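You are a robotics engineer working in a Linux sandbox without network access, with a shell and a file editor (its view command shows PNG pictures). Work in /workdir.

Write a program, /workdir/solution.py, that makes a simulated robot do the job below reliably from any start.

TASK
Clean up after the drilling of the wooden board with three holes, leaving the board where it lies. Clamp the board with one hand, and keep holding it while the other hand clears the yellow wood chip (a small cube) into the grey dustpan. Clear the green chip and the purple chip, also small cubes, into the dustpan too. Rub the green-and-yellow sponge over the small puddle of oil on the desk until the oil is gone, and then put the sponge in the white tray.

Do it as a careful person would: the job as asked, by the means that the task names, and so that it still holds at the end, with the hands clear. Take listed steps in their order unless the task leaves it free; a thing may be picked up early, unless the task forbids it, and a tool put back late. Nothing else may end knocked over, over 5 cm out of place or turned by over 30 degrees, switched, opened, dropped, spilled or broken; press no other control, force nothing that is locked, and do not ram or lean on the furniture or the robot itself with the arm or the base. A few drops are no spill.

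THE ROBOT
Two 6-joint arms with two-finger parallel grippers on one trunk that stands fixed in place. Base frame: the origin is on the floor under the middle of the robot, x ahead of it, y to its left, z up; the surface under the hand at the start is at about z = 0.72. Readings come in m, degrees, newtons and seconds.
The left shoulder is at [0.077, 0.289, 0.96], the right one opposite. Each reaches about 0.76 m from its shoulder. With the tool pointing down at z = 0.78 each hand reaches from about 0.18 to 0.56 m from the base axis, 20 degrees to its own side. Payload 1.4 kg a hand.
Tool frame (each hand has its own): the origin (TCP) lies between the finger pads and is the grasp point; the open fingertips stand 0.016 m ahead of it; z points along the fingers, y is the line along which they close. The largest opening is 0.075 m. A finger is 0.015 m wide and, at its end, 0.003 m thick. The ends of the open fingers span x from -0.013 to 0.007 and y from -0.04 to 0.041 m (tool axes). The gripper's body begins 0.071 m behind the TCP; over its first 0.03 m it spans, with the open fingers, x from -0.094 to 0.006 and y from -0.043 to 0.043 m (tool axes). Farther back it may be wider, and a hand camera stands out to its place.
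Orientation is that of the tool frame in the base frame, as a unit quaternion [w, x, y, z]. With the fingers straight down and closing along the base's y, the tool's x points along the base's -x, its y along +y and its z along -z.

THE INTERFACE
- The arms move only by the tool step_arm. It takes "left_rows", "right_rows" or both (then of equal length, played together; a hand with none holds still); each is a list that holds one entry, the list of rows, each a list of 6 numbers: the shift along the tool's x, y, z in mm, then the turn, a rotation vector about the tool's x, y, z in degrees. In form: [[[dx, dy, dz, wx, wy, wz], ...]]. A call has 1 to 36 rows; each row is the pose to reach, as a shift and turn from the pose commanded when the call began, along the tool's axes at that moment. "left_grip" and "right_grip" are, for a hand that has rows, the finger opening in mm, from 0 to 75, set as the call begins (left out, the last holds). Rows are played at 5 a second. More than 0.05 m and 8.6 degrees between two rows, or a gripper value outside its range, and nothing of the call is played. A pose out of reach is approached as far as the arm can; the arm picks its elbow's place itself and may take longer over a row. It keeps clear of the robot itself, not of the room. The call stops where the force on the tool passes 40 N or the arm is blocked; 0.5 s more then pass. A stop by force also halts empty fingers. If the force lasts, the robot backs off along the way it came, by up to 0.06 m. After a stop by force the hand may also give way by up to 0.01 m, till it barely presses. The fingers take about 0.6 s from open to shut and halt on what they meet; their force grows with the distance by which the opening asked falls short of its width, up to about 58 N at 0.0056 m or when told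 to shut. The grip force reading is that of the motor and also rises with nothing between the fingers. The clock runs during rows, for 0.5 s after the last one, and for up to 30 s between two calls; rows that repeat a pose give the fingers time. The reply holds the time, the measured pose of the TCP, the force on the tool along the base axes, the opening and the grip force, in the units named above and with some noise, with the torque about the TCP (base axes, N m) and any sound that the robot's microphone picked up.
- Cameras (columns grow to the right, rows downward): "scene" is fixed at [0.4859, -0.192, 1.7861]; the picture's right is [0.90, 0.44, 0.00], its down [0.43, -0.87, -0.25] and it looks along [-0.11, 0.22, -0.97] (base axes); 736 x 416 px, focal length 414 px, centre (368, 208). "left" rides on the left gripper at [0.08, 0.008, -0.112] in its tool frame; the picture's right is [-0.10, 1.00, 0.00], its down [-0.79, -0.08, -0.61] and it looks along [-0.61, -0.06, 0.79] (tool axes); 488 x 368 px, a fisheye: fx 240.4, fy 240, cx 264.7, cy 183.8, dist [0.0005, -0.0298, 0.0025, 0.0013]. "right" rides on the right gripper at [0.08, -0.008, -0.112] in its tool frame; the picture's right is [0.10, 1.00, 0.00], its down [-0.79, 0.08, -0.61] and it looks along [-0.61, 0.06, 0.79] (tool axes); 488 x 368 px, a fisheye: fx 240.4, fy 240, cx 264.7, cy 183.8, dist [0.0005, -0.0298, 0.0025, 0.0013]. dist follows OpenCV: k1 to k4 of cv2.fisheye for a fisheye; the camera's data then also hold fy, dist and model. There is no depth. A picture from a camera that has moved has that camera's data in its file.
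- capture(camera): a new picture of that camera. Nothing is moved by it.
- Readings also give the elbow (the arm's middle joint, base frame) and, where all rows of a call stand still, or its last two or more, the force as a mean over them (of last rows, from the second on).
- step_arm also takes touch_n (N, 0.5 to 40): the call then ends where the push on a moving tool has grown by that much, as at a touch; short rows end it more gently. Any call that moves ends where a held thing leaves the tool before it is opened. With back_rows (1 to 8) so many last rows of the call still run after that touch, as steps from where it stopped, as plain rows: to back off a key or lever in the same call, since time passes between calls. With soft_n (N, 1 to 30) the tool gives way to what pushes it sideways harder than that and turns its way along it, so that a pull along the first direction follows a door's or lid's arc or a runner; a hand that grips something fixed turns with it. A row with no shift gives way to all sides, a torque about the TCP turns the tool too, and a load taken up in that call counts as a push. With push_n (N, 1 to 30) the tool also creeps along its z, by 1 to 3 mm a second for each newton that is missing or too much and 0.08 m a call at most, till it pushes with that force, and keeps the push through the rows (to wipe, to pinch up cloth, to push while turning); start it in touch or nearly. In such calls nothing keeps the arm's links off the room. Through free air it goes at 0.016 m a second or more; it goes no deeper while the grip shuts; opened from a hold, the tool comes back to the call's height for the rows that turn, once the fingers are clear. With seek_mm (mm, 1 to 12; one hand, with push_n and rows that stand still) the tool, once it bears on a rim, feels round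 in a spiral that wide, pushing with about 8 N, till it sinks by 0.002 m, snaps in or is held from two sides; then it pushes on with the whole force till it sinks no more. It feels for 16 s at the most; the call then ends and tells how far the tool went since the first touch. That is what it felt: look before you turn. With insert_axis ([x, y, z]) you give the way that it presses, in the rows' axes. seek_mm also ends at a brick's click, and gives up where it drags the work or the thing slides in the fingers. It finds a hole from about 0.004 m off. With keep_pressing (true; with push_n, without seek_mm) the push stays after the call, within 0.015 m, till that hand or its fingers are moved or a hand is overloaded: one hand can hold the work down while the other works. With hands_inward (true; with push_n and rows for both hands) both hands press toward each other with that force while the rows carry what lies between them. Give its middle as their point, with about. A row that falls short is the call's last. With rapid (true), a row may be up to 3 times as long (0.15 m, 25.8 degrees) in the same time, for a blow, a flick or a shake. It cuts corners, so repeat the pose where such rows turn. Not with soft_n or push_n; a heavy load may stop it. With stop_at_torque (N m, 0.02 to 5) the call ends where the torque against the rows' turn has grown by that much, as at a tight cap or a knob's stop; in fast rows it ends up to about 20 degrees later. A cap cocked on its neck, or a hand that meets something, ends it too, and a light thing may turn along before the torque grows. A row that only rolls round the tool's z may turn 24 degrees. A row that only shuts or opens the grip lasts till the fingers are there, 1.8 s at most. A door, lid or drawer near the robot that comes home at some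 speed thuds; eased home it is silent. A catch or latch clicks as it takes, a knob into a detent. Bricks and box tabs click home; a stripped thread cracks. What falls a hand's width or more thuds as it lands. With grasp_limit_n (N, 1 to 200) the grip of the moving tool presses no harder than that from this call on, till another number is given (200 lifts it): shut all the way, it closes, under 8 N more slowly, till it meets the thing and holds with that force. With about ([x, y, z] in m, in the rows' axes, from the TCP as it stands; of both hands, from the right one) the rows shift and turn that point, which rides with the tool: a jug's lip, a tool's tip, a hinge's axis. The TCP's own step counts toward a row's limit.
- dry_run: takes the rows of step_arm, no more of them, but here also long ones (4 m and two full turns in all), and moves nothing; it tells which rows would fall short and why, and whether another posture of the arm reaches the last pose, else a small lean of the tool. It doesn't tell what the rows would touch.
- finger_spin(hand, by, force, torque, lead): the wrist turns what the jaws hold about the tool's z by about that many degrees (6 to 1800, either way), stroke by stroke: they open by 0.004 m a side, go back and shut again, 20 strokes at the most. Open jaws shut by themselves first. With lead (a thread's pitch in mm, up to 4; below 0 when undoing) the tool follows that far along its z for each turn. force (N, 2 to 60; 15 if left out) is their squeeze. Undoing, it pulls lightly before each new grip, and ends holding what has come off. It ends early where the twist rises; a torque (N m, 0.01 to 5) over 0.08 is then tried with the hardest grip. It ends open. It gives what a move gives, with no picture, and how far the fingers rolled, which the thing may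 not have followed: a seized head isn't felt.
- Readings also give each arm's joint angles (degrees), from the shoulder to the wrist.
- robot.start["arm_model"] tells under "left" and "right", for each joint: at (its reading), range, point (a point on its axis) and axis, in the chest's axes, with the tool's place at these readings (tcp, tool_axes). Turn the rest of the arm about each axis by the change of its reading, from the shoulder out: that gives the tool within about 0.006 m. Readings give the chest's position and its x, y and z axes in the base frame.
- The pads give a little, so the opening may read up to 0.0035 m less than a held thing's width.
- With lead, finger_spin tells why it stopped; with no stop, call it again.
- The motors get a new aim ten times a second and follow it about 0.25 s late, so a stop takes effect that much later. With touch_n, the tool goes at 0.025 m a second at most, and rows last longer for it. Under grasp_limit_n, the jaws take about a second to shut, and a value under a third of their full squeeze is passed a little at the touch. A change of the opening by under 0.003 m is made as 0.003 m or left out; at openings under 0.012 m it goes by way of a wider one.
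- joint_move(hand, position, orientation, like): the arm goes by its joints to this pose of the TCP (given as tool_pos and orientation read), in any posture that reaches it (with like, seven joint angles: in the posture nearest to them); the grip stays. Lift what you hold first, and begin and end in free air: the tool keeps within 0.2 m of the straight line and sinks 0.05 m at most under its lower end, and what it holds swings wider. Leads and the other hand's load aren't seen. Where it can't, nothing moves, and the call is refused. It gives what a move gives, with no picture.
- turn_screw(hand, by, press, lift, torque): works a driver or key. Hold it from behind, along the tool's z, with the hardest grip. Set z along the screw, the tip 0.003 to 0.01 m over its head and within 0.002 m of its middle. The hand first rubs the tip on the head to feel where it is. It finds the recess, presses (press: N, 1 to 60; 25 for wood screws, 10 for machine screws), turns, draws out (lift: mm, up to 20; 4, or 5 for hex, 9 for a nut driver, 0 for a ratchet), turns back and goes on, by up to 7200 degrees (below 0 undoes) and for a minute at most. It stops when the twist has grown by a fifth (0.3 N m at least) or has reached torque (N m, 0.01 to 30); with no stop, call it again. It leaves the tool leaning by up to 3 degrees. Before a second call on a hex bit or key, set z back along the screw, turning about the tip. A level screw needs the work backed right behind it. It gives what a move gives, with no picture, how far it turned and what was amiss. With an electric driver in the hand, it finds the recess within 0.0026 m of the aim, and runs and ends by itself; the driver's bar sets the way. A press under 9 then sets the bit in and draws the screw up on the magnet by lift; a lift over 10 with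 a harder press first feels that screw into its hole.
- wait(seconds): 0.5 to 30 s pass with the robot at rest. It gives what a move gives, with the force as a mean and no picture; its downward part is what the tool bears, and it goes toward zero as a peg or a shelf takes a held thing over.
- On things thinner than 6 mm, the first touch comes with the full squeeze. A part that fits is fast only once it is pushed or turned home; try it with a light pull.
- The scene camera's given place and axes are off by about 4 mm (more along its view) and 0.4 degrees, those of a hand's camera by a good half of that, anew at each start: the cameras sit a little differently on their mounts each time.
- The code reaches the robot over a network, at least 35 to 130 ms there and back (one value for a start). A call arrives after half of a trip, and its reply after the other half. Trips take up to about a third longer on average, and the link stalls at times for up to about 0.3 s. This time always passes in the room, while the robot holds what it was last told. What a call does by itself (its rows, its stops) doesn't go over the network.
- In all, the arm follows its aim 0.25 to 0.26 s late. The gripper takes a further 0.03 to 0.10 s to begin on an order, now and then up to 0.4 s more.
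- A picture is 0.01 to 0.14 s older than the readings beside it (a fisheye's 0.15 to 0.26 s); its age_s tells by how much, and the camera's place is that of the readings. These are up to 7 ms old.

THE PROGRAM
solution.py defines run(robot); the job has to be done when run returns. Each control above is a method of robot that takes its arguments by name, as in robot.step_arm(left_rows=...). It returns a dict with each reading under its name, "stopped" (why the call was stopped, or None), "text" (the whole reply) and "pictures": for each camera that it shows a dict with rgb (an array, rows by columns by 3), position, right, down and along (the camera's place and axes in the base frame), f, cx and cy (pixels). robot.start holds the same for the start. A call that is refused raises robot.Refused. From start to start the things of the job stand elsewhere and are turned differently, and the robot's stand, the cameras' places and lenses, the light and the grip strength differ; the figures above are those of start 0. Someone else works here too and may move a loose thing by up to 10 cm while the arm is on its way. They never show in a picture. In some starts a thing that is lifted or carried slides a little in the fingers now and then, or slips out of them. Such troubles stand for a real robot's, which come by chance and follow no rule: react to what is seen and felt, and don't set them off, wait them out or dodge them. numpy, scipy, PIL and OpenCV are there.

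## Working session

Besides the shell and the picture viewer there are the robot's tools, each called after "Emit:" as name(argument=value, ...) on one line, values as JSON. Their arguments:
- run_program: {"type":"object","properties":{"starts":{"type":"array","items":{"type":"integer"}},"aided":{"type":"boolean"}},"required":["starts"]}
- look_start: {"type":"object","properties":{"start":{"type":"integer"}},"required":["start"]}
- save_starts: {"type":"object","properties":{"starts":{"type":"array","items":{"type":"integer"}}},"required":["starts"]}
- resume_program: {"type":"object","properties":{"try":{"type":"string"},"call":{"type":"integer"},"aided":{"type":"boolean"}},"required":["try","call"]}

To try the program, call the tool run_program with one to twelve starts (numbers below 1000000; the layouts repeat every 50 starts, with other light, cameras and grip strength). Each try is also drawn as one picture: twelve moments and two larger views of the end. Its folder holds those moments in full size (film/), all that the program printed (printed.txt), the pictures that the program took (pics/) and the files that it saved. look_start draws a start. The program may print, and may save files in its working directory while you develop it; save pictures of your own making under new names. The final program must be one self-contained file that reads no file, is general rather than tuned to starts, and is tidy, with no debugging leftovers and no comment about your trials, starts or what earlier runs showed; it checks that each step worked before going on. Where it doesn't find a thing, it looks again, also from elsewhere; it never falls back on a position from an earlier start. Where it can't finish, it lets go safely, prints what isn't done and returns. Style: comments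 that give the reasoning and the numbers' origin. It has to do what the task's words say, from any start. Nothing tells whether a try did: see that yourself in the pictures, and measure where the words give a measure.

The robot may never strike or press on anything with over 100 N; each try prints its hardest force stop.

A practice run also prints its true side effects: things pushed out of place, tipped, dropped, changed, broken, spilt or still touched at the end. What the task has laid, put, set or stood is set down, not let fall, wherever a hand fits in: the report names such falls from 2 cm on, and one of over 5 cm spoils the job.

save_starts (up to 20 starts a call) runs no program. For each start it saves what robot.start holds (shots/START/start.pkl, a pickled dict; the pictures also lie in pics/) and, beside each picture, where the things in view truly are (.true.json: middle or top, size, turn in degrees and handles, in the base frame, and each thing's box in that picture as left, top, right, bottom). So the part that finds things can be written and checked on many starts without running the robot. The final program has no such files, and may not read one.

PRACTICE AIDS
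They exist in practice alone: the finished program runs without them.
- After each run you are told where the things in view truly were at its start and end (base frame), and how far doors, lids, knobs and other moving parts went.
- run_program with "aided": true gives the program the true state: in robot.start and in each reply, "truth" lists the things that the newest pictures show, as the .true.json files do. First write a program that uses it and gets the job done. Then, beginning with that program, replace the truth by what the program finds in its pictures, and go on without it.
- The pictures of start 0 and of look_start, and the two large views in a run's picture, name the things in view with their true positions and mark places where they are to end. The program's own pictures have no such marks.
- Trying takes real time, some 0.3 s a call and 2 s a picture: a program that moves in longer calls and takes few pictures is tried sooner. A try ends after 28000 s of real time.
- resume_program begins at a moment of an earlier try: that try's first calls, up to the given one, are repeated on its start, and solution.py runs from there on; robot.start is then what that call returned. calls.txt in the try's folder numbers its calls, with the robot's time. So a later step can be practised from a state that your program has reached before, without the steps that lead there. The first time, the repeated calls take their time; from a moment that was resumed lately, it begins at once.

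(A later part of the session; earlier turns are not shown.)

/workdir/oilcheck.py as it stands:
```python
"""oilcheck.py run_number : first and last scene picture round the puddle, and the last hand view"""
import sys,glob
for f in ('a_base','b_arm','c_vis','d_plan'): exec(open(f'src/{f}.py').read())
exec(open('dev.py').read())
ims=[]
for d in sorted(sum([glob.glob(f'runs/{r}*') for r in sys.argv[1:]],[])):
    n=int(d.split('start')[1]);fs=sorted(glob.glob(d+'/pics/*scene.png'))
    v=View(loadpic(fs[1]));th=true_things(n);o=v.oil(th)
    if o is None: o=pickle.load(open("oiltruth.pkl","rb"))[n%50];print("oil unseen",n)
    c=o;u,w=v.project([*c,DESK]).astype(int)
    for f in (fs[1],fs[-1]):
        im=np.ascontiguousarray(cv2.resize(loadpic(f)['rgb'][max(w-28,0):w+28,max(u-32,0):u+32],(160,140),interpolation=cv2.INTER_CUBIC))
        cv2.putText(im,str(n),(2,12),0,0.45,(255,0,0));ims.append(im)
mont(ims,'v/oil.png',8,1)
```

Emit:
run_program(starts=[1150,1156,1161,1165,1170,1174,1179,1183,1187,1191,1194,1198])

```text
start 1150: the program ran to its end; ended at 251 s after 128 calls; force stops 0; side effects: none; picture: runs/065_start1150/film.png
truly, at the start (base frame, m): fitting board middle [0.551, -0.111, 0.733], turned 114.0 degrees; yellow block middle [0.615, -0.082, 0.761], turned 159.0 degrees; dustpan top [0.487, 0.274, 0.725], turned -8.0 degrees; green block middle [0.287, 0.014, 0.735], turned 118.0 degrees; purple block middle [0.643, 0.032, 0.735], turned 80.0 degrees; sponge middle [0.528, -0.28, 0.736]; tray top [0.348, -0.279, 0.724], turned 75.0 degrees; sorting tray middle [0.348, -0.279, 0.736], turned 75.0 degrees; dustpan middle [0.45, 0.279, 0.752], turned -8.0 degrees
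truly, at the end (base frame, m): fitting board middle [0.55, -0.111, 0.733], turned 115.0 degrees; yellow block middle [0.491, 0.274, 0.739], turned 148.0 degrees; dustpan top [0.488, 0.273, 0.725], turned -8.0 degrees; green block middle [0.493, 0.335, 0.739], turned 119.0 degrees; purple block middle [0.477, 0.203, 0.739], turned 149.0 degrees; sponge middle [0.348, -0.279, 0.74]; tray top [0.348, -0.279, 0.724], turned 75.0 degrees; USB cable middle [0.311, 0.66, 0.722]; sorting tray middle [0.348, -0.279, 0.736], turned 75.0 degrees; USB cable connector middle [0.316, 0.67, 0.723], turned 0.0 degrees; USB cable connector middle [0.257, 0.718, 0.723], turned 180.0 degrees; dustpan middle [0.451, 0.279, 0.752], turned -8.0 degrees; ream of paper middle [0.62, 0.57, 0.746], turned 170.0 degrees
truly, parts that move: top black filing cabinet drawer slides from 0 (shut) to 415 (open) mm: 0 at the start, 0 to 0 on the way, 0 at the end
The job is done.

start 1156: the program ran to its end; ended at 350 s after 174 calls; force stops 0; side effects: none; picture: runs/065_start1156/film.png
truly, at the start (base frame, m): fitting board middle [0.484, -0.173, 0.733], turned -17.0 degrees; yellow block middle [0.463, -0.24, 0.761], turned 28.0 degrees; dustpan top [0.515, 0.22, 0.725], turned -175.0 degrees; green block middle [0.45, 0.034, 0.735], turned 125.0 degrees; purple block middle [0.556, 0.041, 0.735], turned 91.0 degrees; sponge middle [0.487, -0.327, 0.736]; tray top [0.332, -0.264, 0.724], turned 77.0 degrees; sorting tray middle [0.332, -0.264, 0.736], turned 77.0 degrees; dustpan middle [0.553, 0.224, 0.752], turned -175.0 degrees
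truly, at the end (base frame, m): fitting board middle [0.483, -0.173, 0.733], turned -17.0 degrees; yellow block middle [0.521, 0.214, 0.739], turned 153.0 degrees; dustpan top [0.519, 0.221, 0.725], turned -175.0 degrees; green block middle [0.527, 0.163, 0.739], turned 106.0 degrees; purple block middle [0.516, 0.278, 0.739], turned 151.0 degrees; sponge middle [0.335, -0.266, 0.74]; tray top [0.332, -0.264, 0.724], turned 77.0 degrees; sorting tray middle [0.332, -0.264, 0.736], turned 77.0 degrees; USB cable middle [0.311, 0.66, 0.722]; USB cable connector middle [0.316, 0.67, 0.723], turned 0.0 degrees; USB cable connector middle [0.257, 0.718, 0.723], turned 180.0 degrees; dustpan middle [0.557, 0.224, 0.752], turned -175.0 degrees; ream of paper middle [0.62, 0.57, 0.746], turned 170.0 degrees
truly, parts that move: top black filing cabinet drawer slides from 0 (shut) to 415 (open) mm: 0 at the start, 0 to 0 on the way, 0 at the end
Setback: the hand on the board is in the way
Setback: as the left hand sees the yellow, it can't get there this way
The job is done.

start 1161: the program ran to its end; ended at 254 s after 126 calls; force stops 0; side effects: none; picture: runs/065_start1161/film.png
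truly, at the start (base frame, m): fitting board middle [0.53, -0.09, 0.733], turned 180.0 degrees; yellow block middle [0.53, -0.02, 0.761], turned -135.0 degrees; dustpan top [0.537, 0.156, 0.725], turned 179.0 degrees; green block middle [0.325, -0.022, 0.735], turned -118.0 degrees; purple block middle [0.61, -0.036, 0.735], turned 155.0 degrees; sponge middle [0.521, -0.275, 0.736]; tray top [0.387, -0.338, 0.724], turned -102.0 degrees; sorting tray middle [0.387, -0.338, 0.736], turned -102.0 degrees; dustpan middle [0.575, 0.155, 0.752], turned 179.0 degrees
truly, at the end (base frame, m): fitting board middle [0.53, -0.09, 0.733], turned -180.0 degrees; yellow block middle [0.536, 0.161, 0.739], turned -134.0 degrees; dustpan top [0.537, 0.156, 0.725], turned 179.0 degrees; green block middle [0.541, 0.228, 0.739], turned 180.0 degrees; purple block middle [0.505, 0.128, 0.739], turned 136.0 degrees; sponge middle [0.387, -0.34, 0.74]; tray top [0.387, -0.338, 0.724], turned -102.0 degrees; sorting tray middle [0.387, -0.338, 0.736], turned -102.0 degrees; USB cable middle [0.361, 0.61, 0.722]; USB cable connector middle [0.366, 0.619, 0.723], turned 0.0 degrees; USB cable connector middle [0.307, 0.668, 0.723], turned 180.0 degrees
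truly, parts that move: top black filing cabinet drawer slides from 0 (shut) to 415 (open) mm: 0 at the start, 0 to 0 on the way, 0 at the end
The job is done.

start 1165: the program ran to its end; ended at 255 s after 131 calls; force stops 0; side effects: none; picture: runs/065_start1165/film.png
truly, at the start (base frame, m): fitting board middle [0.449, -0.043, 0.733], turned -176.0 degrees; yellow block middle [0.444, 0.027, 0.761], turned -131.0 degrees; dustpan top [0.379, 0.223, 0.725], turned 175.0 degrees; green block middle [0.332, 0.031, 0.735], turned 94.0 degrees; purple block middle [0.553, -0.016, 0.735], turned 8.0 degrees; sponge middle [0.513, -0.224, 0.736]; tray top [0.311, -0.234, 0.724], turned 86.0 degrees; sorting tray middle [0.311, -0.234, 0.736], turned 86.0 degrees; dustpan middle [0.417, 0.22, 0.752], turned 175.0 degrees
truly, at the end (base frame, m): fitting board middle [0.449, -0.043, 0.733], turned -176.0 degrees; yellow block middle [0.387, 0.224, 0.739], turned 77.0 degrees; dustpan top [0.379, 0.223, 0.725], turned 175.0 degrees; green block middle [0.388, 0.291, 0.739], turned 90.0 degrees; purple block middle [0.375, 0.162, 0.739], turned -106.0 degrees; sponge middle [0.315, -0.221, 0.74]; tray top [0.311, -0.234, 0.724], turned 86.0 degrees; USB cable middle [0.261, 0.66, 0.722]; sorting tray middle [0.311, -0.234, 0.736], turned 86.0 degrees; dustpan middle [0.417, 0.22, 0.752], turned 175.0 degrees; ream of paper middle [0.57, 0.57, 0.746], turned 170.0 degrees
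truly, parts that move: top black filing cabinet drawer slides from 0 (shut) to 415 (open) mm: 0 at the start, 0 to 0 on the way, 0 at the end
The job is done.

start 1170: the program ran to its end; ended at 252 s after 135 calls; force stops 0; side effects: none; picture: runs/065_start1170/film.png
truly, at the start (base frame, m): fitting board middle [0.502, -0.045, 0.733], turned -55.0 degrees; yellow block middle [0.445, -0.085, 0.761], turned -10.0 degrees; dustpan top [0.448, 0.221, 0.725], turned -9.0 degrees; green block middle [0.22, -0.003, 0.735], turned 80.0 degrees; purple block middle [0.652, 0.013, 0.735], turned -176.0 degrees; sponge middle [0.437, -0.269, 0.736]; tray top [0.285, -0.275, 0.724], turned 130.0 degrees; sorting tray middle [0.285, -0.275, 0.736], turned 130.0 degrees; dustpan middle [0.411, 0.227, 0.752], turned -9.0 degrees; eraser middle [0.7, -0.05, 0.726], turned 180.0 degrees
truly, at the end (base frame, m): fitting board middle [0.501, -0.044, 0.733], turned -55.0 degrees; yellow block middle [0.445, 0.224, 0.739], turned -34.0 degrees; dustpan top [0.45, 0.22, 0.725], turned -9.0 degrees; green block middle [0.467, 0.283, 0.739], turned -19.0 degrees; purple block middle [0.451, 0.147, 0.739], turned -120.0 degrees; sponge middle [0.282, -0.274, 0.74]; tray top [0.285, -0.275, 0.724], turned 130.0 degrees; sorting tray middle [0.285, -0.275, 0.736], turned 130.0 degrees; USB cable middle [0.261, 0.66, 0.722]; USB cable connector middle [0.266, 0.67, 0.723], turned 0.0 degrees; USB cable connector middle [0.207, 0.718, 0.723], turned 180.0 degrees; dustpan middle [0.412, 0.226, 0.752], turned -9.0 degrees; ream of paper middle [0.57, 0.57, 0.746], turned 170.0 degrees
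truly, parts that move: top black filing cabinet drawer slides from 0 (shut) to 415 (open) mm: 0 at the start, 0 to 0 on the way, 0 at the end
The job is done.

start 1174: the program ran to its end; ended at 277 s after 146 calls; force stops 0; side effects: none; picture: runs/065_start1174/film.png
truly, at the start (base frame, m): fitting board middle [0.561, -0.039, 0.733], turned -147.0 degrees; yellow block middle [0.523, 0.02, 0.761], turned -102.0 degrees; dustpan top [0.531, 0.263, 0.725], turned -1.0 degrees; green block middle [0.394, 0.01, 0.735], turned -162.0 degrees; purple block middle [0.676, 0.02, 0.735], turned 33.0 degrees; sponge middle [0.625, -0.292, 0.736]; tray top [0.447, -0.286, 0.724], turned 159.0 degrees; sorting tray middle [0.447, -0.286, 0.736], turned 159.0 degrees; dustpan middle [0.493, 0.264, 0.752], turned -1.0 degrees
truly, at the end (base frame, m): fitting board middle [0.56, -0.038, 0.733], turned -147.0 degrees; yellow block middle [0.531, 0.271, 0.739], turned -178.0 degrees; dustpan top [0.534, 0.263, 0.725], turned 0.0 degrees; green block middle [0.534, 0.224, 0.739], turned 105.0 degrees; purple block middle [0.535, 0.335, 0.739], turned -77.0 degrees; sponge middle [0.449, -0.28, 0.74]; tray top [0.448, -0.286, 0.724], turned 159.0 degrees; sorting tray middle [0.448, -0.286, 0.736], turned 159.0 degrees; dustpan middle [0.496, 0.263, 0.752], turned 0.0 degrees; ream of paper middle [0.62, 0.57, 0.746], turned 170.0 degrees
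truly, parts that move: top black filing cabinet drawer slides from 0 (shut) to 415 (open) mm: 0 at the start, 0 to 0 on the way, 0 at the end
The job is done.

start 1179: the program ran to its end; ended at 263 s after 139 calls; force stops 0; side effects: none; picture: runs/065_start1179/film.png
truly, at the start (base frame, m): fitting board middle [0.519, 0.033, 0.733], turned 95.0 degrees; yellow block middle [0.589, 0.039, 0.761], turned 140.0 degrees; dustpan top [0.511, 0.278, 0.725], turned -12.0 degrees; green block middle [0.335, 0.068, 0.735], turned -56.0 degrees; purple block middle [0.547, -0.058, 0.735], turned -63.0 degrees; sponge middle [0.608, -0.197, 0.736]; tray top [0.344, -0.243, 0.724], turned -175.0 degrees; sorting tray middle [0.344, -0.243, 0.736], turned -175.0 degrees; dustpan middle [0.474, 0.286, 0.752], turned -12.0 degrees
truly, at the end (base frame, m): fitting board middle [0.521, 0.033, 0.733], turned 95.0 degrees; yellow block middle [0.514, 0.279, 0.739], turned -165.0 degrees; dustpan top [0.512, 0.277, 0.725], turned -12.0 degrees; green block middle [0.525, 0.347, 0.739], turned 43.0 degrees; purple block middle [0.497, 0.226, 0.739], turned -75.0 degrees; sponge middle [0.349, -0.246, 0.74]; tray top [0.344, -0.243, 0.724], turned -175.0 degrees; sorting tray middle [0.344, -0.243, 0.736], turned -175.0 degrees; dustpan middle [0.475, 0.284, 0.752], turned -12.0 degrees; ream of paper middle [0.62, 0.62, 0.746], turned 170.0 degrees
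truly, parts that move: top black filing cabinet drawer slides from 0 (shut) to 415 (open) mm: 0 at the start, 0 to 0 on the way, 0 at the end
The job is done.

start 1183: the program ran to its end; ended at 260 s after 136 calls; force stops 0; side effects: none; picture: runs/065_start1183/film.png
truly, at the start (base frame, m): fitting board middle [0.59, -0.022, 0.733], turned -108.0 degrees; yellow block middle [0.523, -0.001, 0.761], turned -63.0 degrees; dustpan top [0.632, 0.324, 0.725], turned 180.0 degrees; green block middle [0.34, 0.034, 0.735], turned 71.0 degrees; purple block middle [0.714, 0.146, 0.735], turned 25.0 degrees; sponge middle [0.594, -0.212, 0.736]; tray top [0.38, -0.261, 0.724], turned 16.0 degrees; sorting tray middle [0.38, -0.261, 0.736], turned 16.0 degrees
truly, at the end (base frame, m): fitting board middle [0.589, -0.024, 0.733], turned -108.0 degrees; yellow block middle [0.629, 0.322, 0.739], turned 15.0 degrees; dustpan top [0.633, 0.324, 0.725], turned 180.0 degrees; green block middle [0.614, 0.389, 0.739], turned 90.0 degrees; purple block middle [0.632, 0.256, 0.739], turned -1.0 degrees; sponge middle [0.388, -0.262, 0.74]; tray top [0.38, -0.261, 0.724], turned 16.0 degrees; sorting tray middle [0.38, -0.261, 0.736], turned 16.0 degrees; USB cable middle [0.361, 0.71, 0.722]
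truly, parts that move: pedestal top drawer slides from 0 (shut) to 400 (open) mm: 0 at the start, 0 to 0 on the way, 0 at the end; top black filing cabinet drawer slides from 0 (shut) to 415 (open) mm: 0 at the start, 0 to 0 on the way, 0 at the end
The job is done.

start 1187: the program ran to its end; ended at 274 s after 132 calls; force stops 0; side effects: none; picture: runs/065_start1187/film.png
truly, at the start (base frame, m): fitting board middle [0.582, -0.113, 0.733], turned 96.0 degrees; yellow block middle [0.652, -0.106, 0.761], turned 141.0 degrees; dustpan top [0.604, 0.237, 0.725], turned -178.0 degrees; green block middle [0.299, 0.015, 0.735], turned 63.0 degrees; purple block middle [0.575, -0.018, 0.735], turned -17.0 degrees; sponge middle [0.598, -0.235, 0.736]; tray top [0.305, -0.28, 0.724], turned 99.0 degrees; sorting tray middle [0.305, -0.28, 0.736], turned 99.0 degrees; dustpan middle [0.642, 0.238, 0.752], turned -178.0 degrees
truly, at the end (base frame, m): fitting board middle [0.582, -0.114, 0.733], turned 96.0 degrees; yellow block middle [0.595, 0.237, 0.739], turned -180.0 degrees; dustpan top [0.603, 0.239, 0.725], turned -178.0 degrees; green block middle [0.601, 0.172, 0.739], turned -180.0 degrees; purple block middle [0.6, 0.3, 0.739], turned 58.0 degrees; sponge middle [0.304, -0.28, 0.74]; tray top [0.305, -0.28, 0.724], turned 99.0 degrees; sorting tray middle [0.305, -0.28, 0.736], turned 99.0 degrees; USB cable middle [0.311, 0.66, 0.722]; USB cable connector middle [0.316, 0.67, 0.723], turned 0.0 degrees; USB cable connector middle [0.257, 0.718, 0.723], turned 180.0 degrees; ream of paper middle [0.62, 0.57, 0.746], turned 170.0 degrees
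truly, parts that move: top black filing cabinet drawer slides from 0 (shut) to 415 (open) mm: 0 at the start, 0 to 0 on the way, 0 at the end; pedestal top drawer slides from 0 (shut) to 400 (open) mm: 0 at the start, 0 to 0 on the way, 0 at the end
Setback: as the left hand sees the yellow, it can't get there this way
The job is done.

start 1191: the program ran to its end; ended at 250 s after 130 calls; force stops 0; side effects: none; picture: runs/065_start1191/film.png
truly, at the start (base frame, m): fitting board middle [0.501, -0.048, 0.733], turned 102.0 degrees; yellow block middle [0.57, -0.034, 0.761], turned 147.0 degrees; dustpan top [0.443, 0.274, 0.725], turned 171.0 degrees; green block middle [0.312, 0.083, 0.735], turned 154.0 degrees; purple block middle [0.588, 0.084, 0.735], turned -71.0 degrees; sponge middle [0.498, -0.208, 0.736]; tray top [0.306, -0.19, 0.724], turned -171.0 degrees; sorting tray middle [0.306, -0.19, 0.736], turned -171.0 degrees; dustpan middle [0.48, 0.268, 0.752], turned 171.0 degrees; eraser middle [0.7, 0.0, 0.726], turned 180.0 degrees
truly, at the end (base frame, m): fitting board middle [0.502, -0.047, 0.733], turned 102.0 degrees; yellow block middle [0.447, 0.267, 0.739], turned -149.0 degrees; dustpan top [0.454, 0.269, 0.725], turned 172.0 degrees; green block middle [0.445, 0.202, 0.739], turned -30.0 degrees; purple block middle [0.467, 0.327, 0.739], turned -30.0 degrees; sponge middle [0.312, -0.186, 0.74]; tray top [0.306, -0.19, 0.724], turned -171.0 degrees; USB cable middle [0.261, 0.71, 0.722]; USB cable connector middle [0.266, 0.72, 0.723], turned 0.0 degrees; dustpan middle [0.492, 0.264, 0.752], turned 172.0 degrees; sorting tray middle [0.306, -0.19, 0.736], turned -171.0 degrees; USB cable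 connector middle [0.207, 0.768, 0.723], turned 180.0 degrees; ream of paper middle [0.57, 0.62, 0.746], turned 170.0 degrees
truly, parts that move: top black filing cabinet drawer slides from 0 (shut) to 415 (open) mm: 0 at the start, 0 to 0 on the way, 0 at the end
The job is done.

start 1194: the program ran to its end; ended at 281 s after 151 calls; force stops 0; side effects: none; picture: runs/065_start1194/film.png
truly, at the start (base frame, m): fitting board middle [0.5, -0.021, 0.733], turned -10.0 degrees; yellow block middle [0.488, -0.09, 0.761], turned 35.0 degrees; dustpan top [0.479, 0.316, 0.725], turned 96.0 degrees; green block middle [0.299, 0.081, 0.735], turned 46.0 degrees; purple block middle [0.654, 0.122, 0.735], turned -4.0 degrees; sponge middle [0.516, -0.207, 0.736]; tray top [0.33, -0.172, 0.724], turned -23.0 degrees; sorting tray middle [0.33, -0.172, 0.736], turned -23.0 degrees; dustpan middle [0.483, 0.278, 0.752], turned 96.0 degrees
truly, at the end (base frame, m): fitting board middle [0.5, -0.021, 0.733], turned -10.0 degrees; yellow block middle [0.48, 0.317, 0.739], turned 45.0 degrees; dustpan top [0.479, 0.316, 0.725], turned 96.0 degrees; green block middle [0.409, 0.312, 0.739], turned 165.0 degrees; purple block middle [0.542, 0.321, 0.739], turned -16.0 degrees; sponge middle [0.334, -0.171, 0.74]; tray top [0.33, -0.172, 0.724], turned -23.0 degrees; dustpan middle [0.483, 0.278, 0.752], turned 96.0 degrees; sorting tray middle [0.33, -0.172, 0.736], turned -23.0 degrees; ream of paper middle [0.62, 0.62, 0.746], turned 170.0 degrees
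truly, parts that move: top black filing cabinet drawer slides from 0 (shut) to 415 (open) mm: 0 at the start, 0 to 0 on the way, 0 at the end
The job is done.

start 1198: the program ran to its end; ended at 251 s after 133 calls; force stops 0; side effects: none; picture: runs/065_start1198/film.png
truly, at the start (base frame, m): fitting board middle [0.529, -0.102, 0.733], turned -89.0 degrees; yellow block middle [0.459, -0.103, 0.761], turned -44.0 degrees; dustpan top [0.454, 0.268, 0.725], turned -5.0 degrees; green block middle [0.3, 0.022, 0.735], turned -32.0 degrees; purple block middle [0.579, -0.01, 0.735], turned 176.0 degrees; sponge middle [0.512, -0.318, 0.736]; tray top [0.324, -0.253, 0.724], turned -60.0 degrees; sorting tray middle [0.324, -0.253, 0.736], turned -60.0 degrees; dustpan middle [0.416, 0.271, 0.752], turned -5.0 degrees
truly, at the end (base frame, m): fitting board middle [0.528, -0.102, 0.733], turned -89.0 degrees; yellow block middle [0.458, 0.264, 0.739], turned 31.0 degrees; dustpan top [0.461, 0.268, 0.725], turned -5.0 degrees; green block middle [0.474, 0.339, 0.739], turned -1.0 degrees; purple block middle [0.466, 0.195, 0.739], turned -105.0 degrees; sponge middle [0.328, -0.252, 0.74]; tray top [0.324, -0.253, 0.724], turned -60.0 degrees; USB cable middle [0.311, 0.66, 0.722]; sorting tray middle [0.324, -0.253, 0.736], turned -60.0 degrees; dustpan middle [0.423, 0.271, 0.752], turned -5.0 degrees; ream of paper middle [0.62, 0.57, 0.746], turned 170.0 degrees
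truly, parts that move: top black filing cabinet drawer slides from 0 (shut) to 415 (open) mm: 0 at the start, 0 to 0 on the way, 0 at the end
The job is done.
```

```bash
cd /workdir; export OMP_NUM_THREADS=1 OPENBLAS_NUM_THREADS=1; python oilcheck.py 065
```

```text
(no output)
```

View /workdir/v/oil.png

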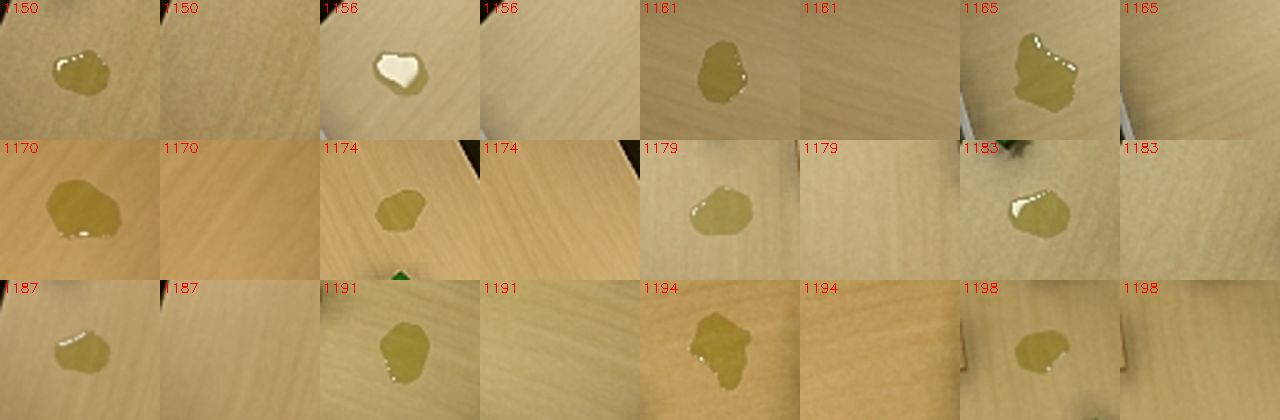

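View /workdir/runs/065_start1156/film.png

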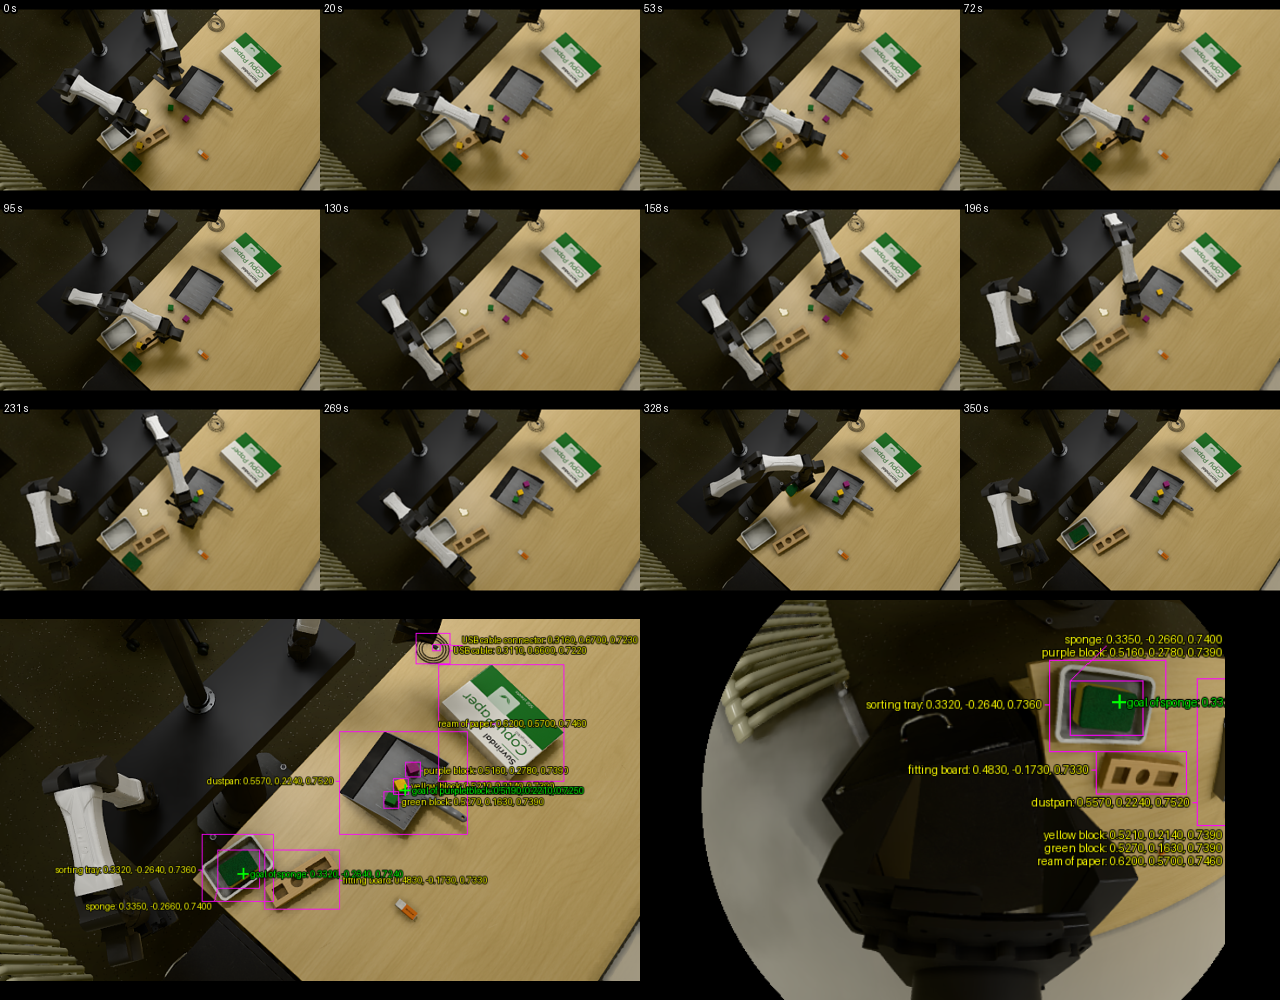

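```bash
cd /workdir; ls runs/065_start1150; head -c 1500 runs/065_start1150/calls.txt
```

```text
calls.txt
film
film.png
pics
printed.txt
solution.py
1 4.5 s step_arm
2 7.7 s step_arm
3 7.8 s capture
4 17.7 s step_arm
5 18.5 s step_arm
6 18.7 s capture
7 20.4 s step_arm
8 21.8 s step_arm
9 22.0 s capture
10 23.0 s step_arm
11 23.2 s capture
12 24.3 s step_arm
13 24.4 s capture
14 26.3 s step_arm
15 28.3 s step_arm
16 33.9 s step_arm
17 37.2 s step_arm
18 37.4 s capture
19 39.7 s step_arm
20 41.1 s step_arm
21 41.2 s capture
22 43.1 s step_arm
23 44.3 s wait
24 46.5 s step_arm
25 48.5 s step_arm
26 53.0 s step_arm
27 53.1 s capture
28 55.1 s step_arm
29 57.2 s step_arm
30 59.6 s step_arm
31 60.7 s wait
32 62.2 s step_arm
33 64.4 s step_arm
34 64.6 s capture
35 68.7 s step_arm
36 68.8 s capture
37 70.2 s step_arm
38 72.0 s step_arm
39 77.5 s step_arm
40 78.3 s step_arm
41 83.9 s step_arm
42 84.1 s capture
43 85.8 s step_arm
44 87.2 s step_arm
45 87.3 s capture
46 89.0 s step_arm
47 90.1 s wait
48 92.2 s step_arm
49 94.0 s step_arm
50 99.3 s step_arm
51 99.5 s capture
52 101.0 s step_arm
53 102.0 s step_arm
54 104.1 s step_arm
55 105.1 s step_arm
56 107.8 s step_arm
57 108.9 s wait
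58 110.3 s step_arm
59 112.4 s step_arm
60 112.5 s capture
61 116.6 s step_arm
62 116.8 s capture
63 122.6 s step_arm
64 124.4 s step_arm
65 124.5 s capture
66 126.7 s step_arm
67 127.7 s step_arm
68 129.1 s step_arm
69 129.3 s capture
70 130.4 s step_arm
71 132.2 s step_arm
72 133.3 s wait
73 135.4 s step_arm
74 137.2 s step_arm
75 141.8 s step_arm
76 141.9 s capture
77 143.8 s step_arm
78 145.8 s step_arm
79 148.2 s step_arm
80 149.4 s wait
81 15
```

Emit:
run_program(starts=[1202,1208,1212,1217,1222,1225,1228,1231,1235,1239,1243,1246])

```text
start 1202: the program ran to its end; ended at 311 s after 155 calls; force stops 0; side effects: none; picture: runs/066_start1202/film.png
truly, at the start (base frame, m): fitting board middle [0.499, -0.118, 0.733], turned -28.0 degrees; yellow block middle [0.466, -0.18, 0.761], turned 17.0 degrees; dustpan top [0.611, 0.159, 0.725], turned 0.0 degrees; green block middle [0.303, -0.041, 0.735], turned -114.0 degrees; purple block middle [0.606, -0.088, 0.735], turned 68.0 degrees; sponge middle [0.57, -0.378, 0.736]; tray top [0.334, -0.315, 0.724], turned 91.0 degrees; sorting tray middle [0.334, -0.315, 0.736], turned 91.0 degrees; dustpan middle [0.573, 0.158, 0.752], turned 0.0 degrees
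truly, at the end (base frame, m): fitting board middle [0.498, -0.117, 0.733], turned -29.0 degrees; yellow block middle [0.631, 0.167, 0.739], turned 40.0 degrees; dustpan top [0.611, 0.158, 0.725], turned 0.0 degrees; green block middle [0.589, 0.112, 0.739], turned -29.0 degrees; purple block middle [0.591, 0.228, 0.739], turned -150.0 degrees; sponge middle [0.335, -0.314, 0.74]; tray top [0.334, -0.315, 0.724], turned 91.0 degrees; USB cable middle [0.311, 0.61, 0.722]; sorting tray middle [0.334, -0.315, 0.736], turned 91.0 degrees; USB cable connector middle [0.316, 0.62, 0.723], turned 0.0 degrees; ream of paper middle [0.62, 0.52, 0.746], turned 170.0 degrees
truly, parts that move: top black filing cabinet drawer slides from 0 (shut) to 415 (open) mm: 0 at the start, 0 to 0 on the way, 0 at the end
The job is done.

start 1208: the program ran to its end; ended at 236 s after 125 calls; force stops 0; side effects: none; picture: runs/066_start1208/film.png
truly, at the start (base frame, m): fitting board middle [0.512, -0.035, 0.733], turned -134.0 degrees; yellow block middle [0.462, 0.014, 0.761], turned -89.0 degrees; dustpan top [0.441, 0.297, 0.725], turned -168.0 degrees; green block middle [0.274, 0.07, 0.735], turned 120.0 degrees; purple block middle [0.631, 0.11, 0.735], turned 31.0 degrees; sponge middle [0.418, -0.277, 0.736]; tray top [0.276, -0.191, 0.724], turned 0.0 degrees; sorting tray middle [0.276, -0.191, 0.736], turned 0.0 degrees; dustpan middle [0.478, 0.305, 0.752], turned -168.0 degrees; eraser middle [0.7, 0.0, 0.726], turned 180.0 degrees
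truly, at the end (base frame, m): fitting board middle [0.511, -0.034, 0.733], turned -134.0 degrees; yellow block middle [0.443, 0.301, 0.739], turned -75.0 degrees; dustpan top [0.441, 0.297, 0.725], turned -168.0 degrees; green block middle [0.426, 0.365, 0.739], turned 120.0 degrees; purple block middle [0.446, 0.229, 0.739], turned 15.0 degrees; sponge middle [0.28, -0.193, 0.74]; tray top [0.276, -0.191, 0.724], turned 0.0 degrees; dustpan middle [0.478, 0.305, 0.752], turned -168.0 degrees; sorting tray middle [0.276, -0.191, 0.736], turned 0.0 degrees; ream of paper middle [0.57, 0.62, 0.746], turned 170.0 degrees
truly, parts that move: top black filing cabinet drawer slides from 0 (shut) to 415 (open) mm: 0 at the start, 0 to 0 on the way, 0 at the end; pedestal top drawer slides from 0 (shut) to 400 (open) mm: 0 at the start, 0 to 0 on the way, 0 at the end
The job is done.

start 1212: the program ran to its end; ended at 268 s after 137 calls; force stops 0; side effects: none; picture: runs/066_start1212/film.png
truly, at the start (base frame, m): fitting board middle [0.53, -0.043, 0.733], turned 36.0 degrees; yellow block middle [0.571, -0.1, 0.761], turned 81.0 degrees; dustpan top [0.497, 0.214, 0.725], turned 4.0 degrees; green block middle [0.346, -0.001, 0.735], turned -101.0 degrees; purple block middle [0.659, -0.031, 0.735], turned 13.0 degrees; sponge middle [0.534, -0.309, 0.736]; tray top [0.365, -0.254, 0.724], turned -89.0 degrees; sorting tray middle [0.365, -0.254, 0.736], turned -89.0 degrees; dustpan middle [0.459, 0.211, 0.752], turned 4.0 degrees
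truly, at the end (base frame, m): fitting board middle [0.532, -0.044, 0.733], turned 36.0 degrees; yellow block middle [0.501, 0.219, 0.739], turned 152.0 degrees; dustpan top [0.503, 0.212, 0.725], turned 4.0 degrees; green block middle [0.509, 0.151, 0.739], turned -90.0 degrees; purple block middle [0.496, 0.286, 0.739], turned -28.0 degrees; sponge middle [0.367, -0.259, 0.74]; tray top [0.365, -0.254, 0.724], turned -89.0 degrees; USB cable middle [0.311, 0.66, 0.722]; USB cable connector middle [0.316, 0.67, 0.723], turned 0.0 degrees; sorting tray middle [0.365, -0.254, 0.736], turned -89.0 degrees; dustpan middle [0.466, 0.209, 0.752], turned 4.0 degrees; ream of paper middle [0.62, 0.57, 0.746], turned 170.0 degrees
truly, parts that move: top black filing cabinet drawer slides from 0 (shut) to 415 (open) mm: 0 at the start, 0 to 0 on the way, 0 at the end
The job is done.

start 1217: the program ran to its end; ended at 241 s after 122 calls; force stops 0; side effects: none; picture: runs/066_start1217/film.png
truly, at the start (base frame, m): fitting board middle [0.417, -0.044, 0.733], turned -180.0 degrees; yellow block middle [0.417, 0.026, 0.761], turned -135.0 degrees; dustpan top [0.473, 0.326, 0.725], turned 95.0 degrees; green block middle [0.228, 0.031, 0.735], turned 6.0 degrees; purple block middle [0.582, -0.016, 0.735], turned -71.0 degrees; sponge middle [0.526, -0.14, 0.736]; tray top [0.291, -0.239, 0.724], turned 80.0 degrees; sorting tray middle [0.291, -0.239, 0.736], turned 80.0 degrees; dustpan middle [0.476, 0.288, 0.752], turned 95.0 degrees; eraser middle [0.7, 0.0, 0.726], turned 180.0 degrees
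truly, at the end (base frame, m): fitting board middle [0.418, -0.044, 0.733], turned 180.0 degrees; yellow block middle [0.476, 0.327, 0.739], turned -75.0 degrees; dustpan top [0.473, 0.326, 0.725], turned 95.0 degrees; green block middle [0.403, 0.337, 0.739], turned 73.0 degrees; purple block middle [0.533, 0.332, 0.739], turned -29.0 degrees; sponge middle [0.297, -0.233, 0.74]; tray top [0.291, -0.239, 0.724], turned 80.0 degrees; sorting tray middle [0.291, -0.239, 0.736], turned 80.0 degrees; dustpan middle [0.476, 0.288, 0.752], turned 95.0 degrees; ream of paper middle [0.57, 0.62, 0.746], turned 170.0 degrees
truly, parts that move: top black filing cabinet drawer slides from 0 (shut) to 415 (open) mm: 0 at the start, 0 to 0 on the way, 0 at the end
The job is done.

start 1222: the program ran to its end; ended at 289 s after 158 calls; force stops 0; side effects: none; picture: runs/066_start1222/film.png
truly, at the start (base frame, m): fitting board middle [0.613, -0.123, 0.733], turned 103.0 degrees; yellow block middle [0.681, -0.108, 0.761], turned 148.0 degrees; dustpan top [0.596, 0.278, 0.725], turned -178.0 degrees; green block middle [0.452, -0.005, 0.735], turned -50.0 degrees; purple block middle [0.681, 0.11, 0.735], turned -56.0 degrees; sponge middle [0.668, -0.294, 0.736]; tray top [0.385, -0.29, 0.724], turned 54.0 degrees; sorting tray middle [0.385, -0.29, 0.736], turned 54.0 degrees; dustpan middle [0.634, 0.279, 0.752], turned -178.0 degrees
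truly, at the end (base frame, m): fitting board middle [0.613, -0.124, 0.733], turned 102.0 degrees; yellow block middle [0.617, 0.277, 0.739], turned -143.0 degrees; dustpan top [0.597, 0.278, 0.725], turned -178.0 degrees; green block middle [0.589, 0.342, 0.739], turned 0.0 degrees; purple block middle [0.6, 0.217, 0.739], turned -150.0 degrees; sponge middle [0.39, -0.283, 0.74]; tray top [0.385, -0.29, 0.724], turned 54.0 degrees; sorting tray middle [0.385, -0.29, 0.736], turned 54.0 degrees
truly, parts that move: top black filing cabinet drawer slides from 0 (shut) to 415 (open) mm: 0 at the start, 0 to 0 on the way, 0 at the end; pedestal top drawer slides from 0 (shut) to 400 (open) mm: 0 at the start, 0 to 0 on the way, 0 at the end
The job is done.

start 1225: the program ran to its end; ended at 366 s after 190 calls; force stops 0; side effects: none; picture: runs/066_start1225/film.png
truly, at the start (base frame, m): fitting board middle [0.647, -0.16, 0.733], turned -84.0 degrees; yellow block middle [0.577, -0.168, 0.761], turned -39.0 degrees; dustpan top [0.589, 0.166, 0.725], turned -1.0 degrees; green block middle [0.4, -0.009, 0.735], turned -158.0 degrees; purple block middle [0.664, -0.04, 0.735], turned 88.0 degrees; sponge middle [0.653, -0.314, 0.736]; tray top [0.417, -0.279, 0.724], turned -80.0 degrees; sorting tray middle [0.417, -0.279, 0.736], turned -80.0 degrees; dustpan middle [0.551, 0.167, 0.752], turned -1.0 degrees
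truly, at the end (base frame, m): fitting board middle [0.647, -0.16, 0.733], turned -84.0 degrees; yellow block middle [0.584, 0.158, 0.739], turned 30.0 degrees; dustpan top [0.589, 0.165, 0.725], turned -1.0 degrees; green block middle [0.589, 0.234, 0.739], turned 120.0 degrees; purple block middle [0.569, 0.09, 0.739], turned 32.0 degrees; sponge middle [0.417, -0.276, 0.74]; tray top [0.417, -0.279, 0.724], turned -80.0 degrees; USB cable middle [0.361, 0.61, 0.722]; USB cable connector middle [0.366, 0.619, 0.723], turned 0.0 degrees; USB cable connector middle [0.307, 0.668, 0.723], turned 180.0 degrees; sorting tray middle [0.417, -0.279, 0.736], turned -80.0 degrees
truly, parts that move: pedestal top drawer slides from 0 (shut) to 400 (open) mm: 0 at the start, 0 to 0 on the way, 0 at the end
Setback: the right hand doesn't see the board
Setback: as the right hand sees the board, it can't get there this way
The job is done.

start 1228: the program ran to its end; ended at 293 s after 154 calls; force stops 0; side effects: none; picture: runs/066_start1228/film.png
truly, at the start (base frame, m): fitting board middle [0.474, -0.056, 0.733], turned -12.0 degrees; yellow block middle [0.459, -0.125, 0.761], turned 33.0 degrees; dustpan top [0.574, 0.212, 0.725], turned 179.0 degrees; green block middle [0.27, -0.011, 0.735], turned 127.0 degrees; purple block middle [0.631, -0.056, 0.735], turned 32.0 degrees; sponge middle [0.53, -0.239, 0.736]; tray top [0.313, -0.243, 0.724], turned 74.0 degrees; sorting tray middle [0.313, -0.243, 0.736], turned 74.0 degrees; dustpan middle [0.612, 0.211, 0.752], turned 179.0 degrees
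truly, at the end (base frame, m): fitting board middle [0.474, -0.055, 0.733], turned -12.0 degrees; yellow block middle [0.563, 0.209, 0.739], turned 120.0 degrees; dustpan top [0.571, 0.211, 0.725], turned 179.0 degrees; green block middle [0.576, 0.281, 0.739], turned -164.0 degrees; purple block middle [0.566, 0.147, 0.739], turned 32.0 degrees; sponge middle [0.318, -0.239, 0.74]; tray top [0.313, -0.243, 0.724], turned 74.0 degrees; USB cable middle [0.311, 0.66, 0.722]; sorting tray middle [0.313, -0.243, 0.736], turned 74.0 degrees; ream of paper middle [0.62, 0.57, 0.746], turned 170.0 degrees
truly, parts that move: top black filing cabinet drawer slides from 0 (shut) to 415 (open) mm: 0 at the start, 0 to 0 on the way, 0 at the end
The job is done.

start 1231: the program ran to its end; ended at 241 s after 125 calls; force stops 0; side effects: none; picture: runs/066_start1231/film.png
truly, at the start (base frame, m): fitting board middle [0.583, -0.143, 0.733], turned -79.0 degrees; yellow block middle [0.514, -0.157, 0.761], turned -34.0 degrees; dustpan top [0.547, 0.227, 0.725], turned -165.0 degrees; green block middle [0.346, -0.003, 0.735], turned -7.0 degrees; purple block middle [0.599, -0.035, 0.735], turned 79.0 degrees; sponge middle [0.548, -0.273, 0.736]; tray top [0.393, -0.274, 0.724], turned -103.0 degrees; sorting tray middle [0.393, -0.274, 0.736], turned -103.0 degrees; dustpan middle [0.584, 0.237, 0.752], turned -165.0 degrees
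truly, at the end (base frame, m): fitting board middle [0.581, -0.143, 0.733], turned -83.0 degrees; yellow block middle [0.554, 0.225, 0.739], turned 15.0 degrees; dustpan top [0.548, 0.227, 0.725], turned -165.0 degrees; green block middle [0.536, 0.285, 0.739], turned 90.0 degrees; purple block middle [0.562, 0.173, 0.739], turned 30.0 degrees; sponge middle [0.411, -0.271, 0.74]; tray top [0.393, -0.274, 0.724], turned -103.0 degrees; USB cable middle [0.361, 0.66, 0.722]; sorting tray middle [0.393, -0.274, 0.736], turned -103.0 degrees; dustpan middle [0.585, 0.237, 0.752], turned -165.0 degrees
truly, parts that move: pedestal top drawer slides from 0 (shut) to 400 (open) mm: 0 at the start, 0 to 0 on the way, 0 at the end
The job is done.

start 1235: the program ran to its end; ended at 286 s after 144 calls; force stops 0; side effects: none; picture: runs/066_start1235/film.png
truly, at the start (base frame, m): fitting board middle [0.446, -0.102, 0.733], turned 3.0 degrees; yellow block middle [0.45, -0.172, 0.761], turned 48.0 degrees; dustpan top [0.446, 0.191, 0.725], turned 8.0 degrees; green block middle [0.302, -0.008, 0.735], turned -50.0 degrees; purple block middle [0.531, -0.074, 0.735], turned -153.0 degrees; sponge middle [0.505, -0.277, 0.736]; tray top [0.272, -0.337, 0.724], turned 87.0 degrees; sorting tray middle [0.272, -0.337, 0.736], turned 87.0 degrees; dustpan middle [0.409, 0.185, 0.752], turned 8.0 degrees
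truly, at the end (base frame, m): fitting board middle [0.446, -0.102, 0.733], turned 3.0 degrees; yellow block middle [0.447, 0.195, 0.739], turned 16.0 degrees; dustpan top [0.446, 0.191, 0.725], turned 8.0 degrees; green block middle [0.437, 0.262, 0.739], turned 1.0 degrees; purple block middle [0.458, 0.132, 0.739], turned 164.0 degrees; sponge middle [0.272, -0.334, 0.74]; tray top [0.272, -0.337, 0.724], turned 87.0 degrees; sorting tray middle [0.272, -0.337, 0.736], turned 87.0 degrees; ream of paper middle [0.57, 0.52, 0.746], turned 170.0 degrees; dustpan middle [0.409, 0.185, 0.752], turned 8.0 degrees
Setback: the left hand doesn't get to the purple
The job is done.

start 1239: the program ran to its end; ended at 327 s after 169 calls; force stops 0; side effects: none; picture: runs/066_start1239/film.png
truly, at the start (base frame, m): fitting board middle [0.488, -0.038, 0.733], turned 3.0 degrees; yellow block middle [0.492, -0.108, 0.761], turned 48.0 degrees; dustpan top [0.491, 0.238, 0.725], turned -13.0 degrees; green block middle [0.387, 0.002, 0.735], turned -85.0 degrees; purple block middle [0.687, -0.008, 0.735], turned 176.0 degrees; sponge middle [0.525, -0.271, 0.736]; tray top [0.342, -0.312, 0.724], turned -167.0 degrees; sorting tray middle [0.342, -0.312, 0.736], turned -167.0 degrees; dustpan middle [0.454, 0.247, 0.752], turned -13.0 degrees
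truly, at the end (base frame, m): fitting board middle [0.488, -0.038, 0.733], turned 3.0 degrees; yellow block middle [0.492, 0.231, 0.739], turned 165.0 degrees; dustpan top [0.49, 0.238, 0.725], turned -13.0 degrees; green block middle [0.471, 0.17, 0.739], turned -15.0 degrees; purple block middle [0.504, 0.296, 0.739], turned -16.0 degrees; sponge middle [0.35, -0.312, 0.74]; tray top [0.342, -0.312, 0.724], turned -167.0 degrees; sorting tray middle [0.342, -0.312, 0.736], turned -167.0 degrees; USB cable middle [0.311, 0.66, 0.722]; USB cable connector middle [0.316, 0.67, 0.723], turned 0.0 degrees; dustpan middle [0.453, 0.247, 0.752], turned -13.0 degrees; ream of paper middle [0.62, 0.57, 0.746], turned 170.0 degrees
truly, parts that move: top black filing cabinet drawer slides from 0 (shut) to 415 (open) mm: 0 at the start, 0 to 0 on the way, 0 at the end
Setback: as the left hand sees the purple, it can't get there this way
The job is done.

start 1243: the program ran to its end; ended at 276 s after 141 calls; force stops 0; side effects: none; picture: runs/066_start1243/film.png
truly, at the start (base frame, m): fitting board middle [0.572, -0.134, 0.733], turned 147.0 degrees; yellow block middle [0.61, -0.075, 0.761], turned -168.0 degrees; dustpan top [0.635, 0.248, 0.725], turned -13.0 degrees; green block middle [0.368, 0.096, 0.735], turned 32.0 degrees; purple block middle [0.722, 0.039, 0.735], turned 87.0 degrees; sponge middle [0.603, -0.326, 0.736]; tray top [0.376, -0.296, 0.724], turned -31.0 degrees; sorting tray middle [0.376, -0.296, 0.736], turned -31.0 degrees; dustpan middle [0.598, 0.257, 0.752], turned -13.0 degrees
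truly, at the end (base frame, m): fitting board middle [0.572, -0.135, 0.733], turned 147.0 degrees; yellow block middle [0.631, 0.251, 0.739], turned -138.0 degrees; dustpan top [0.636, 0.248, 0.725], turned -13.0 degrees; green block middle [0.635, 0.319, 0.739], turned 0.0 degrees; purple block middle [0.616, 0.181, 0.739], turned 77.0 degrees; sponge middle [0.377, -0.298, 0.74]; tray top [0.376, -0.296, 0.724], turned -31.0 degrees; sorting tray middle [0.376, -0.296, 0.736], turned -31.0 degrees; USB cable middle [0.361, 0.66, 0.722]; USB cable connector middle [0.366, 0.669, 0.723], turned 0.0 degrees; USB cable connector middle [0.307, 0.718, 0.723], turned 180.0 degrees
truly, parts that move: top black filing cabinet drawer slides from 0 (shut) to 415 (open) mm: 0 at the start, 0 to 0 on the way, 0 at the end
The job is done.

start 1246: the program ran to its end; ended at 252 s after 131 calls; force stops 0; side effects: none; picture: runs/066_start1246/film.png
truly, at the start (base frame, m): fitting board middle [0.493, -0.141, 0.733], turned -116.0 degrees; yellow block middle [0.43, -0.111, 0.761], turned -71.0 degrees; dustpan top [0.518, 0.132, 0.725], turned -168.0 degrees; green block middle [0.218, -0.019, 0.735], turned -175.0 degrees; purple block middle [0.631, -0.056, 0.735], turned 121.0 degrees; sponge middle [0.513, -0.292, 0.736]; tray top [0.281, -0.357, 0.724], turned 159.0 degrees; dustpan middle [0.555, 0.14, 0.752], turned -168.0 degrees; sorting tray middle [0.281, -0.357, 0.736], turned 159.0 degrees
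truly, at the end (base frame, m): fitting board middle [0.493, -0.142, 0.733], turned -115.0 degrees; yellow block middle [0.518, 0.135, 0.739], turned 60.0 degrees; dustpan top [0.519, 0.137, 0.725], turned -168.0 degrees; green block middle [0.525, 0.206, 0.739], turned 91.0 degrees; purple block middle [0.509, 0.073, 0.739], turned 89.0 degrees; sponge middle [0.286, -0.325, 0.754]; tray top [0.283, -0.35, 0.724], turned 158.0 degrees; sorting tray middle [0.283, -0.35, 0.736], turned 158.0 degrees; ream of paper middle [0.57, 0.52, 0.746], turned 170.0 degrees
truly, parts that move: top black filing cabinet drawer slides from 0 (shut) to 415 (open) mm: 0 at the start, 0 to 0 on the way, 0 at the end
The job is done.
```

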